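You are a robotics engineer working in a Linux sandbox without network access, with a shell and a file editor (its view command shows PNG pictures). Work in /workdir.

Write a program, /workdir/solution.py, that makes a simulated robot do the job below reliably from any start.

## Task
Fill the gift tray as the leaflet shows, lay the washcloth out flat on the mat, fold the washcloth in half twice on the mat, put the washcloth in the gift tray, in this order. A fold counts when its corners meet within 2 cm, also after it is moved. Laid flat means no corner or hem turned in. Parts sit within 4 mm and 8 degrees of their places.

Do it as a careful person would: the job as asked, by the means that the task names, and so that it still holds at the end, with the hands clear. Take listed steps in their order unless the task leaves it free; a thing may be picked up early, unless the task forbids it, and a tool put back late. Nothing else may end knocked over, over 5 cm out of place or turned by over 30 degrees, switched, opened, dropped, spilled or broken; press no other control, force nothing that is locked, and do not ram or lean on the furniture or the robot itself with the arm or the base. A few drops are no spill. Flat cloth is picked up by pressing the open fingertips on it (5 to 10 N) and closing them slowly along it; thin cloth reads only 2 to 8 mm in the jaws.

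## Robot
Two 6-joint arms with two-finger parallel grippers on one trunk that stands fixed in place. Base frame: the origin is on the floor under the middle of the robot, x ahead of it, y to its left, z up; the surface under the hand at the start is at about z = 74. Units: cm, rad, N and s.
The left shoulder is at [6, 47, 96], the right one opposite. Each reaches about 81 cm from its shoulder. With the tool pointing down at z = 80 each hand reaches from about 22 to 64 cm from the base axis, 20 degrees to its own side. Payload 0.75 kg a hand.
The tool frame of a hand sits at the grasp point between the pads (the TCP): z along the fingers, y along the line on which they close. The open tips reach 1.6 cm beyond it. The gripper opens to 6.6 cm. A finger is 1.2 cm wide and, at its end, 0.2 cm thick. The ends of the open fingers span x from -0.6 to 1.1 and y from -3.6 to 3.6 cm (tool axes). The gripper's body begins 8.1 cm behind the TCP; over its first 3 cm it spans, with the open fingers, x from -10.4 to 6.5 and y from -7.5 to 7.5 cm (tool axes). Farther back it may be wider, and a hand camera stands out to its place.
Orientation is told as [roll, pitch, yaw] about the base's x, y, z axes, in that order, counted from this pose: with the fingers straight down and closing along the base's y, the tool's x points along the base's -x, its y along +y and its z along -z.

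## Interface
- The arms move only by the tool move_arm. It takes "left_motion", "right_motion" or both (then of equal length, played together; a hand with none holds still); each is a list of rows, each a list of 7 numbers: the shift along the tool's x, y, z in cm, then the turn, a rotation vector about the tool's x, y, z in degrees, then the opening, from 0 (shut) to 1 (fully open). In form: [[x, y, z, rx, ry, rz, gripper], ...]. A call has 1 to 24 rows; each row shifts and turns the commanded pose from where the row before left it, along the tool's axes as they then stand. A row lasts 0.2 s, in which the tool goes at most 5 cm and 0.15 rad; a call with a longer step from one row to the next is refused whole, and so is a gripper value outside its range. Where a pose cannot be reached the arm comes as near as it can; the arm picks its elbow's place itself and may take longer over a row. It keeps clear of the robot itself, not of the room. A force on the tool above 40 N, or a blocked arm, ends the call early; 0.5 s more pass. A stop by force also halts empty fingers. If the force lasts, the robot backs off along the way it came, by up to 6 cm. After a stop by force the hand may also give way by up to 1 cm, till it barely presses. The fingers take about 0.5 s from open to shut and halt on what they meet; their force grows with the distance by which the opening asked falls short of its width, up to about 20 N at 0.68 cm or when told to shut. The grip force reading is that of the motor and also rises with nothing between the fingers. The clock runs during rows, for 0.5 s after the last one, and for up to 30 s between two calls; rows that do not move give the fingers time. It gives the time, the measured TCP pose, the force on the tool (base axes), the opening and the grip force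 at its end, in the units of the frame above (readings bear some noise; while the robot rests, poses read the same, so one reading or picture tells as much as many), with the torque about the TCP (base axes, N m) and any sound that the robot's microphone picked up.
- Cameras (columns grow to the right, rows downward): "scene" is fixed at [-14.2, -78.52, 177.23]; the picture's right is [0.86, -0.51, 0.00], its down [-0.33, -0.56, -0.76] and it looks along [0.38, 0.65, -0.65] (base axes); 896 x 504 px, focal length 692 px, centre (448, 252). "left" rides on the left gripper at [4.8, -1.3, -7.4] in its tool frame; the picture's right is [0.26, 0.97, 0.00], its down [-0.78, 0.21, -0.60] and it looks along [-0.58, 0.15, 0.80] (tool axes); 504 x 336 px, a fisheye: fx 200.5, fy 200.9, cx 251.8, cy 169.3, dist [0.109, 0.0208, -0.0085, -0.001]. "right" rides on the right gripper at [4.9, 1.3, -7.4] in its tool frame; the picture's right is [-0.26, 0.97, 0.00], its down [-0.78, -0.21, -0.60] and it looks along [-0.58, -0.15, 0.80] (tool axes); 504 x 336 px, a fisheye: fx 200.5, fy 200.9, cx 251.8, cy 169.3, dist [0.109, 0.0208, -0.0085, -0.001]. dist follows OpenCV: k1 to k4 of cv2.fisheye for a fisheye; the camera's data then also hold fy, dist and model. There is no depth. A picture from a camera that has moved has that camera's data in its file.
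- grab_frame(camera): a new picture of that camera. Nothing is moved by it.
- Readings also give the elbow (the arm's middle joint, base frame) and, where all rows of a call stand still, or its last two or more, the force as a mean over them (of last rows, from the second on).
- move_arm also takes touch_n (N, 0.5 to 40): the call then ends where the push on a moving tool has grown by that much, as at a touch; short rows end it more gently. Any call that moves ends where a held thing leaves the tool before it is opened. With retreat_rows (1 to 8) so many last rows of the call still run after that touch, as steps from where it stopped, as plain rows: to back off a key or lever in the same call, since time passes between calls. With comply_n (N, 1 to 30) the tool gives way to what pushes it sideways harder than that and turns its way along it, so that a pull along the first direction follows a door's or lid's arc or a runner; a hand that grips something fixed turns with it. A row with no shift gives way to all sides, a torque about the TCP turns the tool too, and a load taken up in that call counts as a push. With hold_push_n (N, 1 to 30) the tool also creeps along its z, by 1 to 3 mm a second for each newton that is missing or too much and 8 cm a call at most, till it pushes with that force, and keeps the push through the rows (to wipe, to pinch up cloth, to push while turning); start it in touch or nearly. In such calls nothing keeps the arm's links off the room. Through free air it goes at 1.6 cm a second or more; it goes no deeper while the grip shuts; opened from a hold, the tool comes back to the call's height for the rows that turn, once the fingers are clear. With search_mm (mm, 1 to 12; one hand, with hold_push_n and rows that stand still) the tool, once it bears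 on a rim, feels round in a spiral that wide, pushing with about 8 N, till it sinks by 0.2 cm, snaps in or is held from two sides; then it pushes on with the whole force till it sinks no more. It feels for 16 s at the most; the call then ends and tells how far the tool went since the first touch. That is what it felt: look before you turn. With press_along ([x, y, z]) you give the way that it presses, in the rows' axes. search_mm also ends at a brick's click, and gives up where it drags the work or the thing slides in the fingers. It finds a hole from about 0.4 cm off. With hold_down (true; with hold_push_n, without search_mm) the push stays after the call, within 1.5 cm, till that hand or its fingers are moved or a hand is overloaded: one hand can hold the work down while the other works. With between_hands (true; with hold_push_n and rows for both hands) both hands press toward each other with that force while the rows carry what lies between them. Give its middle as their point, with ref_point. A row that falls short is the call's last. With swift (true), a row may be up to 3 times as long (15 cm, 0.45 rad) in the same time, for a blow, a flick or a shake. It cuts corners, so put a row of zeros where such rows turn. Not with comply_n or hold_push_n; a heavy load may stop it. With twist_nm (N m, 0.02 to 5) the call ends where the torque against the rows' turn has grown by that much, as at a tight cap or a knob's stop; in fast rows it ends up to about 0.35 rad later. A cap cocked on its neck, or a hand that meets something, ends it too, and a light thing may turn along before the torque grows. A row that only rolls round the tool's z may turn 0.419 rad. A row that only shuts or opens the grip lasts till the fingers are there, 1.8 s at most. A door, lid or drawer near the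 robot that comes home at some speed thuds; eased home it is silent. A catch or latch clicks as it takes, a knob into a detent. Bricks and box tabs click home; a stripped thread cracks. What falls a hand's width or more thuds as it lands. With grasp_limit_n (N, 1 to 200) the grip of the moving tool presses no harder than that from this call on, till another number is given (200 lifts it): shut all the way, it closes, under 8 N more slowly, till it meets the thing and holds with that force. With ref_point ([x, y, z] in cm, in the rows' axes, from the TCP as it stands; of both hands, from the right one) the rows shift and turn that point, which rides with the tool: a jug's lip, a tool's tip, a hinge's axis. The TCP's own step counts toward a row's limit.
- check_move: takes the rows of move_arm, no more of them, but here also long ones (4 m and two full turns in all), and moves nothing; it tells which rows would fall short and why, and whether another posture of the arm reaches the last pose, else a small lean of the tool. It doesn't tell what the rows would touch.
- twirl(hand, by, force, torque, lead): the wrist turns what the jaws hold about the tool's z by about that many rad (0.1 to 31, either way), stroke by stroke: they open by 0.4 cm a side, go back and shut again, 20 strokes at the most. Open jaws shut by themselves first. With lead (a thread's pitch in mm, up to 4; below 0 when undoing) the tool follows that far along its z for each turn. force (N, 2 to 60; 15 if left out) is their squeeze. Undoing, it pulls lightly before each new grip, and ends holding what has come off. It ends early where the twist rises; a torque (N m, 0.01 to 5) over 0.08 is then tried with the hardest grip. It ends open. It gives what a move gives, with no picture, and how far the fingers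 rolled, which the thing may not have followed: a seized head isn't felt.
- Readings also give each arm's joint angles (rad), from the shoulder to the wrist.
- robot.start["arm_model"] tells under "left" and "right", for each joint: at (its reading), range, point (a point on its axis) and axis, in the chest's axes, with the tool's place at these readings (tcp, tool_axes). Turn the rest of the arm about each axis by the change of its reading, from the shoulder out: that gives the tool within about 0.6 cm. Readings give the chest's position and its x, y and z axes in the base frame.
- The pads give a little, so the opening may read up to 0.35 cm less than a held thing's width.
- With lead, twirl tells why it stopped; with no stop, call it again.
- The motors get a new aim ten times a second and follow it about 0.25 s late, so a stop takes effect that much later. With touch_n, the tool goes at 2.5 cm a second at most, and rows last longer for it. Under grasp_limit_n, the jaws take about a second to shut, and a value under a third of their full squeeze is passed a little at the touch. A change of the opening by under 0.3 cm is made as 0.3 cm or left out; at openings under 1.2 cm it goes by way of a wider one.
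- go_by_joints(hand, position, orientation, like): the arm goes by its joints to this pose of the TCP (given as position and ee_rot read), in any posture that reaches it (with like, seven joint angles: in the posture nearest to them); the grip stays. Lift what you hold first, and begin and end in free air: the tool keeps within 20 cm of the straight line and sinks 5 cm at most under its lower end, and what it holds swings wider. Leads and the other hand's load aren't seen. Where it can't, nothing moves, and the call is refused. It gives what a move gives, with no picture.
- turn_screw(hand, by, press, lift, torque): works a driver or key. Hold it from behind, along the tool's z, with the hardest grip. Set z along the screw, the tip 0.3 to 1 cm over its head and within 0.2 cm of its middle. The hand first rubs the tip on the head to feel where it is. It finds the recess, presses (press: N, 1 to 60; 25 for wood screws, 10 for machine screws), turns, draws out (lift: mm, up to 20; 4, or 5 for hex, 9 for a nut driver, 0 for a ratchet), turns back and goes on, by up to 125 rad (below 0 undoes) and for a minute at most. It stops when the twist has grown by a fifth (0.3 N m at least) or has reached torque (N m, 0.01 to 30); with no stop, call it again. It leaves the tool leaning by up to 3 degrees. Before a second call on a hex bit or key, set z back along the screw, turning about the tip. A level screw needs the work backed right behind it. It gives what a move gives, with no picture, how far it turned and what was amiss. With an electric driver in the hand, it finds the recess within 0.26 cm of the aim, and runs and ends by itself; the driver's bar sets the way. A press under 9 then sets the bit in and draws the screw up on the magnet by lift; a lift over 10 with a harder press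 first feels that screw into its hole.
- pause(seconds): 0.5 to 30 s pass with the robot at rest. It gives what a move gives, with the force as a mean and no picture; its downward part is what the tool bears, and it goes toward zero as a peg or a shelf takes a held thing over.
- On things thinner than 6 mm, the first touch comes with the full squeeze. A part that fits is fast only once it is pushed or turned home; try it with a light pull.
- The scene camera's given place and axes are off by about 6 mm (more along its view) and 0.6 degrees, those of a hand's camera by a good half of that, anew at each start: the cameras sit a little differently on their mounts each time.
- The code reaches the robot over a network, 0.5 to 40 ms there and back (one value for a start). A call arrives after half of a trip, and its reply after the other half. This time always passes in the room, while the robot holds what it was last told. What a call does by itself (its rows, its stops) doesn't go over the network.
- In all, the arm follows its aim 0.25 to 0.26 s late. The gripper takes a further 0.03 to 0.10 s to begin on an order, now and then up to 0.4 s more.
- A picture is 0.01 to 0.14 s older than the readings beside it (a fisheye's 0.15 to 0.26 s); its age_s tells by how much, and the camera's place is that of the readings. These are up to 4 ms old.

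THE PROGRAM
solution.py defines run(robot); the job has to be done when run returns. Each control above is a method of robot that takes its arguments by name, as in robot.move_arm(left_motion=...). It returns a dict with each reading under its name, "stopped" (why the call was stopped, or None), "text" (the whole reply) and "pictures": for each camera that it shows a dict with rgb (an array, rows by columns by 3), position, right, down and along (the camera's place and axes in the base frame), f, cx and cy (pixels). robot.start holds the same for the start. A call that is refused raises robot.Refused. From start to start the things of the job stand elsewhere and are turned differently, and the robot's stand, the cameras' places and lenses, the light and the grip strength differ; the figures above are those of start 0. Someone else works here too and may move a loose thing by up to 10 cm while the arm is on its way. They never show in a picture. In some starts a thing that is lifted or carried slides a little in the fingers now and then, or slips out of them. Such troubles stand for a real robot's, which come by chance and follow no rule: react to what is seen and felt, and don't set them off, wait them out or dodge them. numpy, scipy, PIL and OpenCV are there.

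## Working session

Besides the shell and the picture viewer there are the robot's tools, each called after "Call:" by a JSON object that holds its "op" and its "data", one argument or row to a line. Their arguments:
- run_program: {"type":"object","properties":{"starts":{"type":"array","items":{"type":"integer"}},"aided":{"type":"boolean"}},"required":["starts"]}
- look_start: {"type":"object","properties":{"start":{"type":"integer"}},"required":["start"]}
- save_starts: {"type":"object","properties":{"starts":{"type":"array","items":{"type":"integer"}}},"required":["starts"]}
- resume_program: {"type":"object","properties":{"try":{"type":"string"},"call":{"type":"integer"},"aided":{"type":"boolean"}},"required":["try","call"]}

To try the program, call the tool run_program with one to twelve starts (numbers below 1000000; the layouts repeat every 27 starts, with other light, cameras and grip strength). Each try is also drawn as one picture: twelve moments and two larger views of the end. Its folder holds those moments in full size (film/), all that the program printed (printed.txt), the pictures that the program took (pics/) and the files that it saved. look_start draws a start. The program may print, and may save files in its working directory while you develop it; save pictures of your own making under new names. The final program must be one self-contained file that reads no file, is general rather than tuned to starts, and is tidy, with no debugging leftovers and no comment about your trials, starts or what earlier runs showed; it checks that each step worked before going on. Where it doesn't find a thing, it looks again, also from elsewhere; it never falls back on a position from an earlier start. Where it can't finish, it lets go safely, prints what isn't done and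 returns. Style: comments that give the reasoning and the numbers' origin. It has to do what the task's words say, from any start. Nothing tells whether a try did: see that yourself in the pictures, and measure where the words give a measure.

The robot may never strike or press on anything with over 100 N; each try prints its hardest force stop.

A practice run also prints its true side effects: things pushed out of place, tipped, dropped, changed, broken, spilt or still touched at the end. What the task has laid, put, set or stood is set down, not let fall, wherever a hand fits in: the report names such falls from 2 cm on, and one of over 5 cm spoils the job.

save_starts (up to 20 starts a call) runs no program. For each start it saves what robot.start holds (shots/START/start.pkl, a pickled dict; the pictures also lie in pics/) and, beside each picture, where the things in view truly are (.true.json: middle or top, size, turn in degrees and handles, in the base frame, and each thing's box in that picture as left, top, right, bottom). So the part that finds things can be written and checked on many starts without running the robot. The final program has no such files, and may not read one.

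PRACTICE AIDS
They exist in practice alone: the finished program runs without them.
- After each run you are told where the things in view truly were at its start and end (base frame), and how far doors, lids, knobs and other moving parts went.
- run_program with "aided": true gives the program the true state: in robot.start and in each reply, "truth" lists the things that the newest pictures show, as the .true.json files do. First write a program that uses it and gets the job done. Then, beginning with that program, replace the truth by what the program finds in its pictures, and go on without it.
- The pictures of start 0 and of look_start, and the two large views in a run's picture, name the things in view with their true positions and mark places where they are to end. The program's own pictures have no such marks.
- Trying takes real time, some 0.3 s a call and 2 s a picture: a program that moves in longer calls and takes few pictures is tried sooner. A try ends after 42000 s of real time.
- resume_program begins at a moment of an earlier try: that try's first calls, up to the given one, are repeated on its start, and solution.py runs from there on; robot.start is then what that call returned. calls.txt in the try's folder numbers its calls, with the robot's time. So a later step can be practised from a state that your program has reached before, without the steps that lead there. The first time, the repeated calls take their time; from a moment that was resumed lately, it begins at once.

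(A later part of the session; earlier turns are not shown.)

```bash
cd /workdir; wc -l src/*.py; ls dev | head -100
```

```text
   449 src/a_core.py
   347 src/b_view.py
    97 src/c_shapes.py
   203 src/d_things.py
   543 src/e_bench.py
   313 src/f_tray.py
   104 src/g_outline.py
   118 src/h_layers.py
   348 src/h_spread.py
   289 src/i_fold.py
   189 src/j_job.py
    17 src/z_run.py
  3017 total
build.sh
cache_nudge024.pkl
cache_nudge024_start271.pkl
cal1.py
cal2.pkl
cal2.py
cal3.py
cl.sh
col.pkl
col.py
e10.py
e11.py
e12.py
e13.py
e14.py
e15.py
e16.py
e17.py
e18.py
e19.py
e2.py
e3.py
e4.py
e5.py
e6.py
e7.py
e8.py
e9.py
explib.py
fing.py
geo.py
jt.py
lay.py
lay2.py
lay_fit.py
layers.py
log.py
m0.png
m12.png
m18.png
m24.png
m6.png
meas.py
mkres.py
mock.py
mock_all.sh
mont.py
mv.py
old_i_fold_020.py
old_i_fold_023.py
ov.py
p1.py
pk.txt
r1.py
r2.py
rd.py
res.py
restore.py
s.py
sheet.py
short.py
show.py
state.py
sw.py
t_ask.py
t_at.py
t_balm.py
t_cal.py
t_call.py
t_carry.py
t_cph.py
t_cu.py
t_dat.py
t_e10.py
t_e11.py
t_e12.py
t_e13.py
t_e14.py
t_e16.py
t_e17.py
t_e18.py
t_ev.py
t_f1.py
t_f2.py
t_f3.py
t_fallen.py
t_fallen2.py
t_film.py
t_find.py
t_flat.py
t_g10.py
t_g11.py
t_g4.py
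t_g5.py
t_g6.py
t_g7.py
t_g8.py
t_g9.py
t_hang.py
t_in.py
```

```bash
cd /workdir; cat src/j_job.py src/z_run.py
```

```text
# ---------------------------------------------------------------------------
# Putting the folded cloth into the tray, and the job as a whole
# ---------------------------------------------------------------------------

# The packet is gripped at one open edge, so far inside its open corners along and across that
# edge. Laid down again, its middle trails so far behind the fingertips, and since it hung
# from off its middle, it has turned by so many degrees.
PACKET_GRIP, PACKET_MIDDLE, PACKET_TURN = np.array([-2.4, -2.25]), np.array([3.4, 4.2]), 15
# The fingertips' way along that edge's direction, their height and their tilt. They rise over
# the packet, so that it is not dragged, and come down trailing it, so that nothing turns under.
PACKET_LIFT = ((-1, 3.2, 25), (-3.8, 6.3, 20), (-10, 11, 10), (-10.5, 16, 5))
PACKET_LAY = ((-12.7, 16.5, 5), (-10.9, 11.5, 10), (-3.8, 6.3, 20), (-1, 3.2, 25), (0, 1.5, 25))
# The opening and the tilt, step by step, as the jaws close on it. They open the same way back.
PACKET_JAWS = ((FULL_OPEN, 12), (4.4, 17), (2.3, 26))
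PACKET_HANG = 17.5   # from the grip to the farthest corner
PACKET_WIDTH = 4.4 * CLOTH_LAYER   # the least that the jaws read on four layers with a little slack


class Worker(Folder):

    def packet_path(self, point, out, yaw, steps):
        return [self.scooping(self.right, point + along * out + height * UP, -out, tilt, yaw) for along, height, tilt in steps]

    def aloft(self, M):
        """A pose raised till the hanging packet clears the gifts."""
        return self.right.leaning(raised(M, self.top(self.things[TRAY]) + PACKET_HANG - tips_of(M)[2]), TIPS)

    def roll_on(self, path):
        """The right wrist's widest roll on a path; None if it is out of reach or passes the roll's end."""
        rolls = [self.right.solve(M)[5] for M in path] if self.right.can(*path) else None
        return np.abs(rolls).max() if rolls and np.ptp(rolls) < 2 else None

    def work_jaws(self, steps):
        """Takes the right hand through some poses, each with an opening. As the cloth
        buckles between the jaws, the robot may take it for lost and stop."""
        for M, opening in steps:
            any(self.move_both({self.right: [M]}, 4, {self.right: opening}, free=False) for _ in range(2))

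    def tray_lay(self, way, out, yaw):
        """The cost of laying the packet into the tray with its open edges facing two ways, the
        hand's path and its steps for letting go; or None. Where the wall is in the hand's
        way, the packet goes a little off the middle."""
        arm, tray = self.right, self.things[TRAY].pose
        for shy in (0, 0.5, 1):
            point = apply(tray, CLOTH_PLACE) + (PACKET_MIDDLE - (0, shy)) @ (way, out)
            path = self.packet_path(point, out, yaw, PACKET_LAY)
            steps = [(self.lowered(self.scooping(arm, point, -out, tilt, yaw), opening, TABLE + TRAY_FLOOR + 0.2), opening)
                     for opening, tilt in PACKET_JAWS[::-1]]
            roll = self.roll_on([self.aloft(path[0])] + path + [M for M, _ in steps])
            if roll is not None and all(self.clear_of_things(M, opening) for M, opening in [(M, 1.5) for M in path] + steps):
                # The open corner is best seen if it points away from the insert and to where the hand can go.
                eye = apply(tray, CLOTH_PLACE) + 17 * (way + out)
                awkward = max(0.0, 22 - eye[0], norm((eye - arm.shoulder)[:2]) - 52) / 5 + 2 * (way @ tray[:3, 1] > 0.5)
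                return roll / 4 + awkward + shy, path, steps, way, out
        return None

    def tray_lays(self, corner, yaw):
        """For a grip with some yaw, the lays in which the gripped edge ends at one of the three free walls."""
        change = yaw_of(self.things[TRAY].pose) - PACKET_TURN * np.linalg.det(corner.axes) - bearing(corner.second)
        lays = [self.tray_lay(spin(turn) @ corner.first, spin(turn) @ corner.second, yaw + turn) for turn in change + np.array([0, 180, -90])]
        return list(filter(None, lays))

    def packet_yaw(self, corner):
        """The right hand's yaw for taking the packet to the tray, and a pose for looking at it first."""
        arm, out, plans = self.right, corner.second, []
        for yaw in bearing(out) + np.array([90, -90]):
            path = self.packet_path(corner.at(*PACKET_GRIP - 0.6, 0), out, yaw, ((0, -1, 12), (0, -1, 26)) + PACKET_LIFT)
            above = arm.viewing(corner.at(-1, -1, 0), 21, yaw, 0, 5)
            roll = None if above is None else self.roll_on([above, *path, self.aloft(path[-1])])
            if roll is not None:
                plans += [(cost + roll / 4 + 5 * (roll > 2.85), yaw, above) for cost, *_ in self.tray_lays(corner, yaw)]
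        if not plans:
            raise Lost("the washcloth cannot be carried to the tray")
        return min(plans, key=lambda plan: plan[0])[1:]

    def take_packet(self, corner):
        """Scoops up all four layers; returns the hand's yaw. The jaws close by steps while the hand
        tilts, so that the outer finger stays on the mat and the inner one does not ruck the top layer."""
        arm, out = self.right, corner.second
        for last in (False, False, True):
            yaw, above = self.packet_yaw(corner)
            self.travel(arm, above, FULL_OPEN)
            point = self.layers.middle(corner, self.look(arm)) + PACKET_GRIP @ (corner.first, out)
            self.stage("cbefore", arm)
            self.go({arm: self.packet_path(point, out, yaw, ((0, 7, 12), (0, 3.6, 12)))}, 15)
            self.go({arm: self.packet_path(point, out, yaw, ((0, 2.6, 12),))}, 5)
            self.work_jaws([(self.bearing_down(arm, self.scooping(arm, point, -out, tilt, yaw), opening), opening)
                            for opening, tilt in PACKET_JAWS])
            self.grip(arm, 0)
            self.stage("cshut", arm)
            # If the lowest layer was missed, the cloth springs back when it is let go.
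            if arm.width > (3.5 * CLOTH_LAYER if last else PACKET_WIDTH):
                self.go({arm: self.packet_path(point, out, yaw, PACKET_LIFT)}, 12)
                self.stage("chang", arm)
                return yaw
            self.release([arm], opening=FULL_OPEN)
        raise Lost("the pinch did not take all four layers")

    def tray_stayed(self, view):
        """Whether bare ground begins within 1.2 cm of each wall that shows past the hanging cloth."""
        ground, clear = view.mask("table") | view.mask("mat"), view.clear & ~view.mask("cloth")
        corners = apply(self.things[TRAY].pose, rectangle(0, 0, *TRAY.size[:2], TRAY_RIM))
        for start, end in zip(corners, np.roll(corners, -1, axis=0)):
            outer, inner = (np.linspace(start, end, 20)[2:-2] + side * np.cross(unit(end - start), UP) for side in (1.2, -1.2))
            shown = (np.minimum(view.at(clear, outer), view.at(clear, inner)) > 0.99) & self.in_sight(view.eye, outer)
            right = view.at(ground, outer) - view.at(ground, inner) > 0.5
            say("wall", shown.sum(), right[shown].sum())
            if shown.sum() > 5 and right[shown].mean() < 0.3:
                return False
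        return True

    def over_tray(self, corner, yaw):
        """Brings the hanging packet over the gifts to where it is to come down; returns that lay."""
        arm, lays = self.right, self.tray_lays(corner, yaw)
        if not lays:
            raise Lost("the tray is out of reach")
        _, path, *rest = min(lays, key=lambda lay: lay[0])
        self.go({arm: [self.aloft(arm.tool), self.aloft(path[0])]}, 15)
        return path, *rest

    def put_in_tray(self):
        """Returns the directions that the packet's open edges face in the tray."""
        arm, (corner,), tray = self.right, self.open_corners, self.things[TRAY]
        yaw = self.take_packet(corner)
        path, steps, way, out = self.over_tray(corner, yaw)
        if not self.tray_stayed(self.look(arm)):
            self.find(tray)
            path, steps, way, out = self.over_tray(corner, yaw)
        self.go({arm: path}, 10)
        self.stage("claid", arm)
        self.cloth_at = apply(tray.pose, CLOTH_PLACE)
        # The outer finger draws the layers flat again, as it gathered them.
        self.work_jaws(steps)
        self.release([arm], 0.5 * out, FULL_OPEN)
        self.stage("cdone", arm)
        # The cloth may have drawn the tray along.
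        self.spot(tray, self.views_of(arm, tray.middle, 30), self.around(tray.middle))
        self.cloth_at = apply(tray.pose, CLOTH_PLACE)
        return way, out

    def do_cloth(self):
        """Cloth does not fold the same way twice. So it is unfolded and done again till its corners
        are likely to meet in the tray, and the later it gets, the less is asked."""
        self.cloth_at, self.cloth_points = self.cloth_points.mean(0), np.zeros((0, 3))
        for _ in range(20):
            if self.time > PATIENCE[0][-1]:
                break
            try:
                if self.open_corners:
                    self.unfold()
                self.fold_once(self.spread())
                # While steps are still to come, their scatter keeps the odds down.
                self.check_strip(0.6)
                self.check_packet(0.85, ON_MAT, *self.fold_again())
                return self.check_packet(0.85, IN_TRAY, *self.put_in_tray())
            except MISHAPS as reason:
                say("LOST", repr(reason))
                self.put_down()
        raise Trouble("the washcloth could not be folded and put into the tray")

    def check_gifts(self):
        """Puts back any gift that the cloth or a hand has since knocked out of its pocket."""
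        insert, doubtful = self.things[INSERT], GIFTS
        for distance in (24, 19):
            views = self.views_of(self.right, insert.middle, distance) if doubtful else []
            if any(self.refit(insert, view) for view in views):
                doubtful = [shape for shape in doubtful if not self.seated(shape, views)]
        for shape in doubtful:
            gift, seat = self.things[shape], insert.pose @ SEATS[shape]
            self.find(gift, fallen=True)
            if norm((gift.pose - seat)[:3, 3]) > 1.2 or lean_of(gift.pose) > 20:
                self.persist(gift, lambda: self.pack(shape))

    def stand_clear(self):
        """Sets down whatever the hands still hold, opens them, and takes them away."""
        for arm in self.arms:
            for thing in self.load(arm):
                if thing.carrier is arm:
                    with contextlib.suppress(Trouble, *MISHAPS):
                        self.set_down(arm, thing, thing.origin)
        if self.cloth_at is not None:
            with contextlib.suppress(Trouble, *MISHAPS):
                self.put_down()
        for arm in self.arms:
            with contextlib.suppress(Trouble):
                self.rise(arm)
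                self.travel(arm, self.parking(arm), FULL_OPEN)


def run(robot):
    worker = Worker(robot)
    to_do = ["filling the gift tray", "laying the washcloth flat, folding it twice and putting it in the tray",
             "checking that the gifts are still in their places"]
    try:
        worker.mat, views = calibrate(worker)
        worker.take_stock(views)
        for step in (worker.fill_tray, worker.do_cloth, worker.check_gifts):
            step()
            to_do.pop(0)
        if worker.layers.odds() < 0.5:
            print("In doubt: the washcloth's corners may lie more than 2 cm apart.")
    except (Trouble, *MISHAPS) as reason:
        print(f"Stopped, because {reason}. Not done: {'; '.join(to_do)}.")
    worker.stand_clear()
```

```bash
cd /workdir; cat src/e_bench.py
```

```text
# ---------------------------------------------------------------------------
# Looking for things, moving among them, taking them and setting them down
# ---------------------------------------------------------------------------

def hand_solids(width, margin):
    """Fingers and body of a hand; the camera stands out at the body's front."""
    return finger_solids(width, margin) + [
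        box_solid((-10.4 - margin, -7.5 - margin, -25), (6.5 + margin, 7.5 + margin, -8.1 + margin)),
        box_solid((2, -3.5, -12), (7.0 + margin, 3.5, -6.5 + margin))]


def inside(points, solids):
    return np.any([(points @ solid[:, :3].T <= solid[:, 3]).all(-1) for solid in solids], axis=0)


def backed(M, distance):
    return M @ pose((0, 0, -distance))


class Grip:
    """A way to hold a thing: a point between the fingertips in its frame, the
    direction (yaw) in which the jaws close, what they then read and how far they open
    before, and a tilt about the line of closing."""

    def __init__(self, point, closing, width, opening, tilt=0.0):
        R = rot(np.radians(tilt) * heading(closing)) @ spin(closing - 90) @ DOWN_AXES
        self.tool = pose(point - R @ TIPS, R)
        self.width, self.opening, self.cost = width, opening, 0.0


# For each shape, best first: the height of the fingertips above its foot, the
# direction of closing, its width there and the opening. In its place the insert
# stands 1.1 cm above the rim, and the gifts have neighbours along x, but for the
# soap, which has the card along y. The tips end 1.3 cm or more above the insert.
GRIPS = {INSERT: [(2.2, 90, 5.8, 6.6)], REST: [(0.9, 90, 3.2, 5.0)],
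         CARD: [(3.4, 90, 0.25, 3.0), (4.6, 0, 6.0, 6.6)], SOAP: [(2.9, 0, 6.0, 6.6), (2.9, 90, 2.2, 4.2)],
         CANDLE: [(2.9, 90, 4.2, 6.2)], BOTTLE: [(3.3, 90, 3.2, 5.2)], BALM: [(3.6, 90, 1.7, 3.8)]}


def grips(shape, places):
    """The grips with level jaws and fingers from above at all of a thing's places,
    the most upright first. Past 50 degrees the hand's body would touch the table."""
    # An insert that has fallen among the gifts may have to be taken off its middle.
    offsets = (0, 4, -4) if shape is INSERT and places[0][2, 3] > MAT_TOP + 0.25 else (0,)
    kinds, found = [(pose((x, 0, height)), *kind) for x in offsets for height, *kind in GRIPS[shape]], []
    if shape is SOAP:   # lying flat, it can also be taken by its top and its foot
        kinds.append((pose(shape.middle, rot([0, np.pi / 2, 0])), 0, shape.size[2], 6.2))
    elif not shape.period and min(map(lean_of, places)) > 45:   # a drum may have rolled up to a wall
        height, closing, width, _ = GRIPS[shape][0]
        kinds += [(pose((0, 0, height + along)), closing, width, width + 0.9) for along in (0, -1.3, 1.3, -2.2)]
    for rank, (frame, closing, width, opening) in enumerate(kinds):
        # On a thing that lies, the tips reach past its middle as far as the table allows.
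        room = (places[0] @ frame)[2, 3] - apply(places[0], shape.points)[:, 2].min()
        for flip, tilt in itertools.product((0, 180), range(-90, 91, 5)):
            grip = Grip(np.zeros(3), closing + flip, width, opening, tilt)
            lean = lean_of(places[0] @ frame @ grip.tool)
            bite = min(0.9, room - 0.15 - np.sin(np.radians(lean))) * (lean_of(places[0]) > 45)
            grip.tool = frame @ backed(grip.tool, -max(0.0, bite))
            tools = [place @ grip.tool for place in places]
            grip.cost = max(map(lean_of, tools)) / 10 + 10 * rank
            if all(M[2, 2] < 0 and lean_of(M) <= 51 and abs(M[2, 1]) < 0.4 for M in tools):
                found.append(grip)
    return sorted(found, key=lambda grip: grip.cost)


# The arm strays by 2 to 3 mm even on a short way, and the seats leave 1.5 to 2 mm
# in all. So a part comes in tilted and short of its seat: its low side dips in,
# meets the far wall and draws the light tray along, till the high side drops in too.
# The slopes along x and y (degrees) are about two thirds of those that would jam.
ENTRY_SLOPES = {INSERT: (3, 4.5), CARD: (6, 12), SOAP: (7, 7), CANDLE: (10, 10), BOTTLE: (13, 13), BALM: (18, 18)}
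ENTRY_SHORT, ENTRY_PAST = 0.28, 0.2


class Entry:
    """A sweep of a part over its seat in a level direction, in the axes of the seat's rim."""

    def __init__(self, shape, way, across_first=True):
        self.way = np.sign(way) if shape.period else unit(way)
        self.slope = np.radians(ENTRY_SLOPES[shape]) * self.way[:2]
        self.start = -ENTRY_SHORT * self.way
        dips = np.abs(self.slope) * shape.size[:2] / 2
        # A block goes in along one axis, is levelled that way, and then goes along the other.
        # Going across first, its long sides guide it; going across last, they square the tray to it.
        axes = np.eye(3)[[1, 0] if across_first else [0, 1]]
        self.legs = list(self.way * axes) if shape.period else [self.way]
        self.last_shares = axes[1, :2]
        # The height of the foot's middle when it lands, and of its high side above that at the end.
        self.landing, self.dip = (dips[0] - dips[1], dips @ self.last_shares) if shape.period else (0.0, norm(dips))
        # Between the legs, the foot's height and the shares of its slopes.
        self.between = (-self.landing, (1, 1)) if across_first else (-self.dip, self.last_shares)
        self.clearance = dips[0] if shape.period else self.dip
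        self.push = self.way if across_first else self.legs[-1]

    def at(self, place, z, shares=(1, 1)):
        return pose(place * (1, 1, 0) + UP * z, rot(np.cross(UP, np.r_[self.slope * shares, 0])))


# The share of a thing's edge points that a true fit has at least, where it is not 0.45.
LEAST_SHARE = {TRAY: 0.3, CARD: 0.3, INSERT: 0.55}


class Bench(Body):
    """The robot with what it knows of its table."""

    def __init__(self, robot):
        super().__init__(robot)
        self.things = {shape: Thing(shape) for shape in (TRAY, INSERT, REST, CARD, SOAP, CANDLE, BOTTLE, BALM)}
        self.mat = None
        self.cloth_points = np.zeros((0, 3))

    def known(self, *but):
        return [thing for thing in self.things.values() if thing.offset is not None and thing not in but]

    def load(self, arm):
        return [thing for thing in self.known() if thing.rides_on(arm)]

    def busy(self, arm):
        """Whether a hand holds a thing, or up to four layers of cloth."""
        return bool(self.load(arm)) or (arm.opening == 0 and 0.12 < arm.width < 1.5)

    def floor(self, point):
        on_mat = np.abs(apply(inv(self.mat), point)[:2]).max() < MAT_HALF
        return MAT_TOP if on_mat else TABLE

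    def other(self, arm):
        return self.right if arm is self.left else self.left

    def nearest(self, point):
        return self.left if point[1] > 0 else self.right

    # ---- moving

    def obstacles(self, *but):
        return np.vstack([np.zeros((0, 3))] + [thing.points for thing in self.known(*but)])

    @staticmethod
    def clashes(M, solids, points):
        """Whether solids in the tool frame would hold any of the points at the pose M."""
        return inside(apply(inv(M), points[norm(points - M[:3, 3]) < 22]), solids).any()

    def solids(self, arm, width, margin):
        """The hand and a box round each thing that it carries, in the tool frame."""
        solids = hand_solids(width, margin)
        for thing in self.load(arm):
            to_thing = inv(thing.pose) @ arm.tool
            box = box_solid(thing.shape.low - margin, thing.shape.high + margin)
            solids.append(np.c_[box[:, :3] @ to_thing[:3, :3], box[:, 3] - box[:, :3] @ to_thing[:3, 3]])
        return solids

    def move(self, arm, *path, **options):
        arrived = super().move(arm, *path, **options)
        self.check_hold(arm)
        return arrived

    def travel(self, arm, goal, opening=None, speed=25.0):
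        """Goes up, across and down to a pose. A load goes no higher than it takes to
        clear the things on the way: what slips from a low hand does not fall far."""
        self.make_way(self.other(arm), goal)
        load, start = self.load(arm), arm.tool
        solids = self.solids(arm, max(arm.width, opening or 0), 0.8)
        points = np.vstack([self.obstacles(*load), self.cloth_points])
        lowest = min(start[2, 3], goal[2, 3]) if load else TABLE + 12
        for z in lowest + np.arange(0, 24):
            ends = [M if z <= M[2, 3] else arm.leaning(raised(M, z - M[2, 3])) for M in (start, goal)]
            joints = [arm.solve(M, WRIST_REACH + 0.7) for M in ends]
            if any(q is None for q in joints):
                continue
            way = [pose(ends[0][:3, 3] + share * (ends[1] - ends[0])[:3, 3],
                        arm.true(joints[0] + share * (joints[1] - joints[0]))[:3, :3])
                   for share in np.linspace(0, 1, 24)[1:-1]]
            # Under way the arm sags by up to 1.5 cm more than where it comes to rest.
            sags = [min(1.5, *(norm((M - end)[:2, 3]) / 3 for end in ends)) for M in way]
            if not any(self.clashes(raised(M, -sag), solids, points) or arm.meets_plate(M) for M, sag in zip(way, sags)):
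                break
        path = [M for M, plain in zip(ends, (start, goal)) if M is not plain] + [goal]
        if not self.move(arm, *path, speed=speed, opening=opening):
            raise Lost(f"the {arm.name} hand was stopped on its way")

    def parking(self, arm):
        return arm.reaching((30, arm.side * 38, 102), -arm.side * 50, 10)

    def rise(self, arm):
        """Lifts a low hand straight up, clear of all that stands on the table."""
        above = arm.leaning(raised(arm.tool, TABLE + 13 - arm.tool[2, 3]))
        if arm.tool[2, 3] < TABLE + 11.5 and arm.can(above):
            self.move(arm, above)

    def make_way(self, arm, goal):
        """Parks an empty hand if it is within 32 cm of where the other one is going."""
        near = arm.side * (arm.tool[1, 3] - goal[1, 3]) < 32
        if near and not self.busy(arm) and norm(arm.tool[:3, 3] - self.parking(arm)[:3, 3]) > 3:
            self.rise(arm)
            self.move(arm, self.parking(arm), speed=25)

    # ---- looking

    def area(self):
        """The table within reach; it ends 2.4 cm before the mat, and 70 cm either side of its middle."""
        x, y = self.mat[:2, 3]
        return (x - MAT_HALF - 1.4, max(-72, y - 66)), (68, min(60, y + 66))

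    def survey(self, turn=0.0):
        """Pictures of the whole table from three distances a side. A loaded hand stays."""
        arms = [arm for arm in self.arms if not self.busy(arm)]
        views = [self.look(arm) for arm in self.arms if arm not in arms]
        for arm in arms:
            self.rise(arm)
        for x, z, tilt in ((26, 103, 0), (37, 104, 4), (45, 102, 16)):
            paths = {arm: [arm.reaching((x, arm.side * (31 - turn / 3), z), -arm.side * turn, tilt)] for arm in arms}
            self.move_both(paths, 25, {arm: FULL_OPEN for arm in arms})
            views += [self.look(arm) for arm in arms]
        return views

    def views_of(self, arm, point, distance):
        """Pictures of a place from two sides, for depth."""
        views = []
        for turn, ahead in ((-35, 0), (35, 14)):
            M = arm.viewing(point, distance, arm.azimuth(point) + turn, 0, ahead)
            if M is not None:
                aside = shifted(M, heading(arm.azimuth(point) + 90) * turn * distance / 130)
                self.travel(arm, aside if arm.can(aside) else M, FULL_OPEN)
                views.append(self.look(arm))
        return views

    def spot(self, thing, views, area, fallen=False):
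        """Searches pictures for a thing; True if it is there."""
        floors = [TABLE + 0.25]
        insert = self.things[INSERT]
        if thing.shape in POCKETS and insert.carrier is self.things[TRAY]:
            floors += [insert.pose[2, 3] + INSERT_TOP - depth for depth in (0, POCKET_DEPTH)]
        if thing.shape is CARD:
            floors.append(TABLE + 0.9)   # in its rest
        riders = [other for other in self.known() if other.rides_on(thing)]
        last, seat = None if thing.offset is None else thing.pose, None
        host = self.things[TRAY] if thing is insert else insert
        if thing.shape in SEATS and last is not None and host.rides_on(self.things[TRAY]) | (thing is insert):
            seat = host.pose @ SEATS[thing.shape]
            seat = seat if norm((seat - last)[:2, 3]) < 3 else None
        M = search(thing.shape, views, self.known(thing, *riders), area, floors, last, seat, fallen)
        if M is None:
            return False
        if thing.offset is not None and thing.shape.period < 360 and M[2, 2] > 0.9:
            # Of the turns that look alike, the one nearest to the last known is meant.
            change = yaw_of(thing.pose) - yaw_of(M)
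            M = M @ upright(0, 0, 0, change - (wrap(change, 180) if thing.shape.period else 0))
        support = self.support(thing, M)
        if lean_of(M) > 60:   # the pictures tell the height of a lying thing less well than its floor does
            floor = support.pose[2, 3] + TRAY_FLOOR if support else self.floor(M[:3, 3])
            M = raised(M, max(0.0, floor - apply(M, thing.shape.points)[:, 2].min()))
        thing.settle(M, support)
        if thing.shape is TRAY and insert.seated:
            any(self.refit(insert, view) for view in views)
        return True

    def support(self, thing, M):
        """The thing that another one stands in, if any."""
        for shape in (INSERT, REST, TRAY) if thing.shape in POCKETS else (TRAY,) if thing.shape is INSERT else ():
            host = self.things[shape]
            if host.offset is not None and (np.abs(apply(inv(host.pose), M[:3, 3])[:2]) < shape.size[:2] / 2).all():
                return host
        return None

    def around(self, place):
        low, high = self.area()
        return np.maximum(place[:2] - 16, low), np.minimum(place[:2] + 16, high)

    def find(self, thing, places=(), fallen=False):
        """Looks for a thing round its last place, or closely at other likely places,
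        and then over the whole table, twice. Returns the pictures that show it."""
        spots = [] if thing.offset is None else [(thing.middle, 30), (thing.middle, 19)]
        for place, distance in spots + [(place, 19) for place in places]:
            place = np.r_[place[:2], TABLE + 2]
            arm = self.nearest(place)
            if self.busy(arm):   # the other hand looks across, from well away
                arm, distance = self.other(arm), distance + 22
            views = self.views_of(arm, place, distance)
            if views and self.spot(thing, views, self.around(place), fallen):
                return views
        for turn in (0, 60):
            views = self.survey(turn)
            if self.spot(thing, views, self.area(), fallen):
                return views
        raise Trouble(f"the {thing.name} was not found")

    def refit(self, thing, view, swivels=()):
        """Corrects a thing's pose by a close picture; False if it is not about there.
        A held thing is also tried as if it had swivelled in the jaws by so many degrees."""
        if thing.shape is CARD and isinstance(thing.carrier, Thing):
            thing = thing.carrier   # seen from above, a standing card is a mere line
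        held = isinstance(thing.carrier, Arm)
        spread, axes = (HELD, view.tool) if held else (ASKEW if 5 < lean_of(thing.pose) < 85 else RESTING, None)
        reaches = (5.0, 11.0, 25.0)
        if thing.shape is TRAY:
            # From close by its pale, parallel edges are mistaken for one another, and
            # the pictures that found it are better. This one only confirms them.
            spread, reaches = np.array(RESTING) / 25, (3.5,)
        fits = []
        while len(fits) < len(reaches) and not any(fit[1] > 0.75 for fit in fits):
            fits.append(fit_shape(thing.shape, thing.pose, [view], self.known(thing), reaches[len(fits)], spread, axes))
        M, share, count = max(fits, key=lambda fit: fit[1])
        for swivel in swivels:
            guess = view.tool @ pose(R=rot([0, np.radians(swivel), 0])) @ thing.offset
            fit = fit_shape(thing.shape, guess, [view], self.known(thing), 14.0, spread, axes)
            if fit[1] > share + 0.08:
                M, share, count = fit
        say("refit", thing.name, "held" * held, to_six(inv(thing.pose) @ M) * [1, 1, 1, 57, 57, 57], round(share, 2), count)
        if share < LEAST_SHARE.get(thing.shape, 0.45) or count < 20:
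            return False
        if thing.shape is INSERT and thing.seated:
            # The insert is a close fit in the tray and far easier to see, so it places both.
            tray = M @ inv(BAY)
            thing.carrier.settle(upright(*tray[:2, 3], M[2, 3] - TRAY_FLOOR, yaw_of(tray)), None)
        else:
            thing.settle(M, thing.carrier)
        return True

    # ---- taking and setting down

    def riders(self, thing):
        return [other for other in self.known() if other.rides_on(thing)]

    def top(self, thing):
        return max(other.points[:, 2].max() for other in [thing] + self.riders(thing))

    def best_grip(self, arm, thing, *places):
        """The cheapest grip that suits all the places, or None. Leaning costs, and so
        does a wrist near the end of its roll, which leaves no room to correct."""
        points, best = self.obstacles(thing, *self.riders(thing)), None
        for grip in grips(thing.shape, places):
            tools = [place @ grip.tool for place in places]
            if best and grip.cost >= best.cost:
                break
            if not all(arm.can(M, backed(M, 4)) for M in tools):
                continue
            if any(self.clashes(M, hand_solids(grip.opening if M is tools[0] else grip.width + 0.8, 0.1), points)
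                   for M in tools):
                continue
            roll = max(abs(arm.solve(M)[5]) for M in tools)
            grip.cost += roll / 10 + 10 * max(0.0, roll - 2.7)
            if not best or grip.cost < best.cost:
                best = grip
        return best

    def check_hold(self, arm):
        """Raises Lost if the thing in a hand has slipped out: the jaws have closed."""
        for thing in self.load(arm):
            if thing.carrier is arm and arm.width < 0.5 * thing.held_width:
                thing.settle(thing.pose, None)
                raise Lost(f"the {thing.name} slipped out of the {arm.name} hand")

    def close_on(self, arm, thing, grip, limit=200):
        """Brings the jaws round a thing and shuts them. Returns the tool's target."""
        depth = self.top(thing) - apply(thing.pose @ grip.tool, TIPS)[2]
        self.travel(arm, arm.leaning(backed(thing.pose @ grip.tool, depth + 2.5)), grip.opening)
        # The last look comes as late as it can, for the thing may have been moved.
        if not self.refit(thing, self.look(arm)):
            raise Lost(f"the {thing.name} is no longer where it was")
        target = thing.pose @ grip.tool
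        self.move(arm, backed(target, depth + 0.7), speed=10)
        self.creep(arm, backed(target, depth + 0.5), TIPS, 0.15, 2)
        arrived = self.move(arm, target, speed=3, free=False, touch_n=20)
        # Too deep a grip would bring the fingertips down on the rim of the thing's seat, or into it.
        excess = (inv(target) @ arm.tool)[2, 3]
        if arrived and (excess > 0.22 or excess < -0.4 and norm(arm.force) < 5):
            say("excess", excess)
            self.move(arm, backed(target, 0.6 * excess), speed=3, free=False, touch_n=20)
        say("take", thing.name, apply(inv(target), apply(arm.tool, TIPS)) - TIPS, arm.force)
        if (inv(target) @ arm.tool)[2, 3] > -0.6:
            self.grip(arm, 0, limit)
            say("width", arm.width, arm.squeeze)
            # The pads give by up to 0.35 cm.
            if max(grip.width - 0.5, grip.width / 3) < arm.width < grip.width + 0.25:
                return target
            self.grip(arm, grip.opening)
        self.move(arm, backed(target, depth + 2.0), speed=10)
        raise Lost(f"the {arm.name} hand missed the {thing.name}")

    def take(self, arm, thing, goal):
        """Grips a thing so that it can be set down at the goal, and lifts it clear."""
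        grip = self.best_grip(arm, thing, thing.pose, goal)
        if grip is None:
            raise Lost(f"the {arm.name} hand has no grip on the {thing.name}")
        target = self.close_on(arm, thing, grip)
        # A thing that stands in a seat must leave it straight up.
        lift = 2.4 if thing.carrier in (self.things[REST], self.things[INSERT]) else 1.5
        # Closing centres the thing between the pads, and squares it to them.
        slide = (inv(arm.tool) @ target)[:3, 3] * (1, 0, 1)
        thing.origin, thing.held_width = thing.pose, arm.width
        thing.settle(arm.tool @ pose(slide) @ inv(grip.tool), arm)
        self.move(arm, raised(target, lift), speed=8)

    def let_go(self, arm, thing, carrier):
        """Opens the jaws by no more than neighbours allow, and backs off."""
        thing.settle(thing.pose, carrier)
        self.grip(arm, min(arm.width + 1.4, FULL_OPEN))
        self.move(arm, arm.leaning(backed(arm.tool, self.top(thing) - apply(arm.tool, TIPS)[2] + 2.5)), speed=12)

    def hover(self, arm, thing, goal):
        """Carries a thing to a pose and sees how it now sits in the jaws."""
        self.travel(arm, goal @ inv(thing.offset), speed=18)
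        view = self.look(arm)
        self.check_hold(arm)
        self.refit(thing, view)
        return view

    def set_down(self, arm, thing, goal):
        self.hover(arm, thing, raised(goal, 1.5))
        self.move(arm, raised(goal, -0.25) @ inv(thing.offset), speed=6, free=False)
        say("set down", thing.name, to_six(inv(goal) @ thing.pose), arm.force)
        self.let_go(arm, thing, None)
        thing.settle(shifted(goal, (thing.pose - goal)[:3, 3] * (1, 1, 0)), None)

    def lookout(self, arm, thing, host, mouth):
        """A place near a seat's mouth from where the held thing leaves edges of the
        host in view, both lengthwise and across. Near and low places are preferred."""
        solids, points = self.solids(arm, arm.width, 0.6), self.obstacles(thing)
        stand_in, choices = Thing(thing.shape), [(0.0, (0, 0, 7))]
        for offset in itertools.product((0, -5, 5), (4, -4, 10), (2.5, 7)):
            stand_in.settle(mouth @ pose(offset), None)
            M = stand_in.pose @ inv(thing.offset)
            if arm.can(M) and not self.clashes(M, solids, points):
                edges = visible_edges(host.shape, host.pose, arm.view.moved_to(M), self.known(host, thing) + [stand_in])
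                shown = min(45, *np.abs(edges[:, 3:5]).sum(0))
                choices.append((shown - norm(offset) / 2 - 2 * offset[2], offset))
        return mouth @ pose(max(choices)[1])

    def entries(self, arm, thing, host, mouth):
        """The sweeps that the arm can make without touching the parts nearby. It
        strays most along its reach, so those that go that way come first."""
        inward = host.pose[:3, :3].T @ heading(arm.azimuth(mouth[:3, 3]) + 180) * (1, 1, 0)
        solids, points, found = hand_solids(arm.width, 0.15), self.obstacles(thing), []
        for turn in (0, 180, 90, 270):
            way = spin(turn) @ inward
            if thing.shape is INSERT:
                way[1] = 1.0   # toward the end wall, not the small stops
            entry = Entry(thing.shape, way, thing.shape is not INSERT or thing.sweeps % 2 == 0)
            tools = [mouth @ M @ inv(thing.offset) for M in (entry.at(entry.start, 1.0), entry.at(0.4 * entry.way, -0.5))]
            if arm.can(*tools) and not any(self.clashes(M, solids, points) for M in tools):
                found.append(entry)
        return found

    def sweep(self, arm, thing, mouth, entry, depth):
        """Works a held part into its seat; True if it went all the way down."""
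        def go(place, z, shares, speed=1.5):
            self.move(arm, mouth @ entry.at(place, z, shares) @ inv(thing.offset), speed=speed, free=False)
            say("sweep", np.r_[place[:2], z], to_six(inv(mouth) @ thing.pose) * [1, 1, 1, 57, 57, 57], arm.force)
            return (inv(mouth) @ thing.pose)[:3, 3]

        above = mouth @ entry.at(entry.start, entry.clearance + 0.5) @ inv(thing.offset)
        self.travel(arm, raised(above, 0.7), speed=12)
        self.move(arm, above, speed=4)
        self.creep(arm, above, thing.offset[:3, 3], 0.15, 2)
        say("way", entry.way)
        # The arm gives by 1 cm to 8 N, and a part that hangs by one end swivels in the jaws
        # from 5 N on. So the aim lies only 3 mm below the part, and runs ahead of it
        # till friction is overcome.
        aim, shares = entry.start, (1, 1)
        foot = go(aim, entry.landing - 0.3, shares, 2)
        rim = max(0.0, foot[2] - entry.landing)
        for leg in entry.legs:
            if leg is not entry.legs[0]:
                foot = go(aim + 0.2 * entry.legs[0], rim + entry.between[0] - 0.25, entry.between[1])
                aim, shares = foot + 0.1 * entry.legs[0], entry.last_shares
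            for lead in (0.3, 0.7, 1.1):
                aim = aim + leg * (ENTRY_PAST + lead - aim @ leg)
                foot = go(aim, max(foot[2] - 0.25, -0.7), shares)
                if foot @ leg > ENTRY_PAST - 0.05:
                    break
        # It keeps pushing on, tilted, till the high side is well below the rim.
        for z in (0.55, 0.85):
            aim = aim + 0.25 * entry.push
            foot = go(aim, rim - entry.dip - z, shares)
            if foot[2] < rim - entry.dip - 0.25:
                foot = go(foot, min(foot[2] - 0.3, -1.1), (0, 0), 2)
                return go(foot, -depth - 0.4, (0, 0), 3)[2] < rim + 0.45 - depth
        return False

    def tap(self, arm, card, mouth):
        """Pictures do not tell how far the card stands out of the jaws, and it slides under a
        push. So it is touched down on the wood between its slot and the soap's pocket."""
        place = mouth @ pose((0, -0.82, 0))
        self.travel(arm, raised(place, 1.2) @ inv(card.offset), speed=12)
        self.move(arm, raised(place, -0.45) @ inv(card.offset), speed=3, free=False)
        say("tap", to_six(inv(place) @ card.pose) * [1, 1, 1, 57, 57, 57], arm.force)
        card.settle(raised(card.pose, (mouth - card.pose)[2, 3]), arm)

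    def fit_in(self, arm, thing, host, seat, depth, tries):
        """Puts a held thing into its seat (a pose in the host), so deep below a rim.
        False if it would not go in; it is then still held."""
        def mouth():
            return host.pose @ raised(seat, depth)

        for _ in range(tries):
            view = self.hover(arm, thing, self.lookout(arm, thing, host, mouth()))
            if not self.refit(host, view):
                self.find(self.things[TRAY])
                self.refit(host, self.hover(arm, thing, self.lookout(arm, thing, host, mouth())))
            entries = self.entries(arm, thing, host, mouth())
            if not entries:
                break
            if thing.shape is CARD:
                self.tap(arm, thing, mouth())
            # Each try takes another way; the insert takes each in both orders of its legs.
            entry = entries[thing.sweeps // (2 if thing.shape is INSERT else 1) % len(entries)]
            thing.sweeps += 1
            if self.sweep(arm, thing, mouth(), entry, depth):
                # The tray has come along: the seat is where the part is.
                tray = self.things[TRAY]
                tray.settle(shifted(tray.pose, (thing.pose - host.pose @ seat)[:3, 3] * (1, 1, 0)), None)
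                self.let_go(arm, thing, host)
                thing.settle(host.pose @ seat, host)
                return True
            # It may have swivelled, so it comes out with room to spare and is looked at.
            height = mouth()[2, 3] + 1.0 + thing.shape.size[0] / 10 - thing.pose[2, 3]
            self.move(arm, arm.leaning(raised(arm.tool, height)), speed=6)
            self.refit(thing, self.look(arm), (-10, 10, -20, 20, -30, 30))
        return False

    def persist(self, thing, step, tries=8):
        """Runs a step on a thing; after a failed grasp it finds the thing and starts over."""
        for _ in range(tries):
            try:
                return step()
            except MISHAPS as reason:
                say("LOST", reason)
                # Jaws that have shut over a pocket would grip it from inside as they open.
                for arm in self.arms:
                    if not self.busy(arm):
                        self.rise(arm)
                # It may have been moved along with what it stands in.
                tray, rest = self.things[TRAY], self.things[REST]
                if thing.rides_on(tray):
                    self.find(tray)
                sought = rest if thing.rides_on(rest) else thing
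                if not isinstance(sought.carrier, Arm):
                    views = self.find(sought, fallen=True)
                    # What has fallen may have knocked the gifts over.
                    for gift in self.known(sought, *(self.things[shape] for shape in (TRAY, INSERT, REST, CARD))):
                        if gift.carrier in (tray, None) and norm(gift.middle - sought.middle) < 18:
                            self.spot(gift, views, self.around(gift.middle), fallen=True)
        raise Trouble(f"the {thing.name} could not be handled")
```

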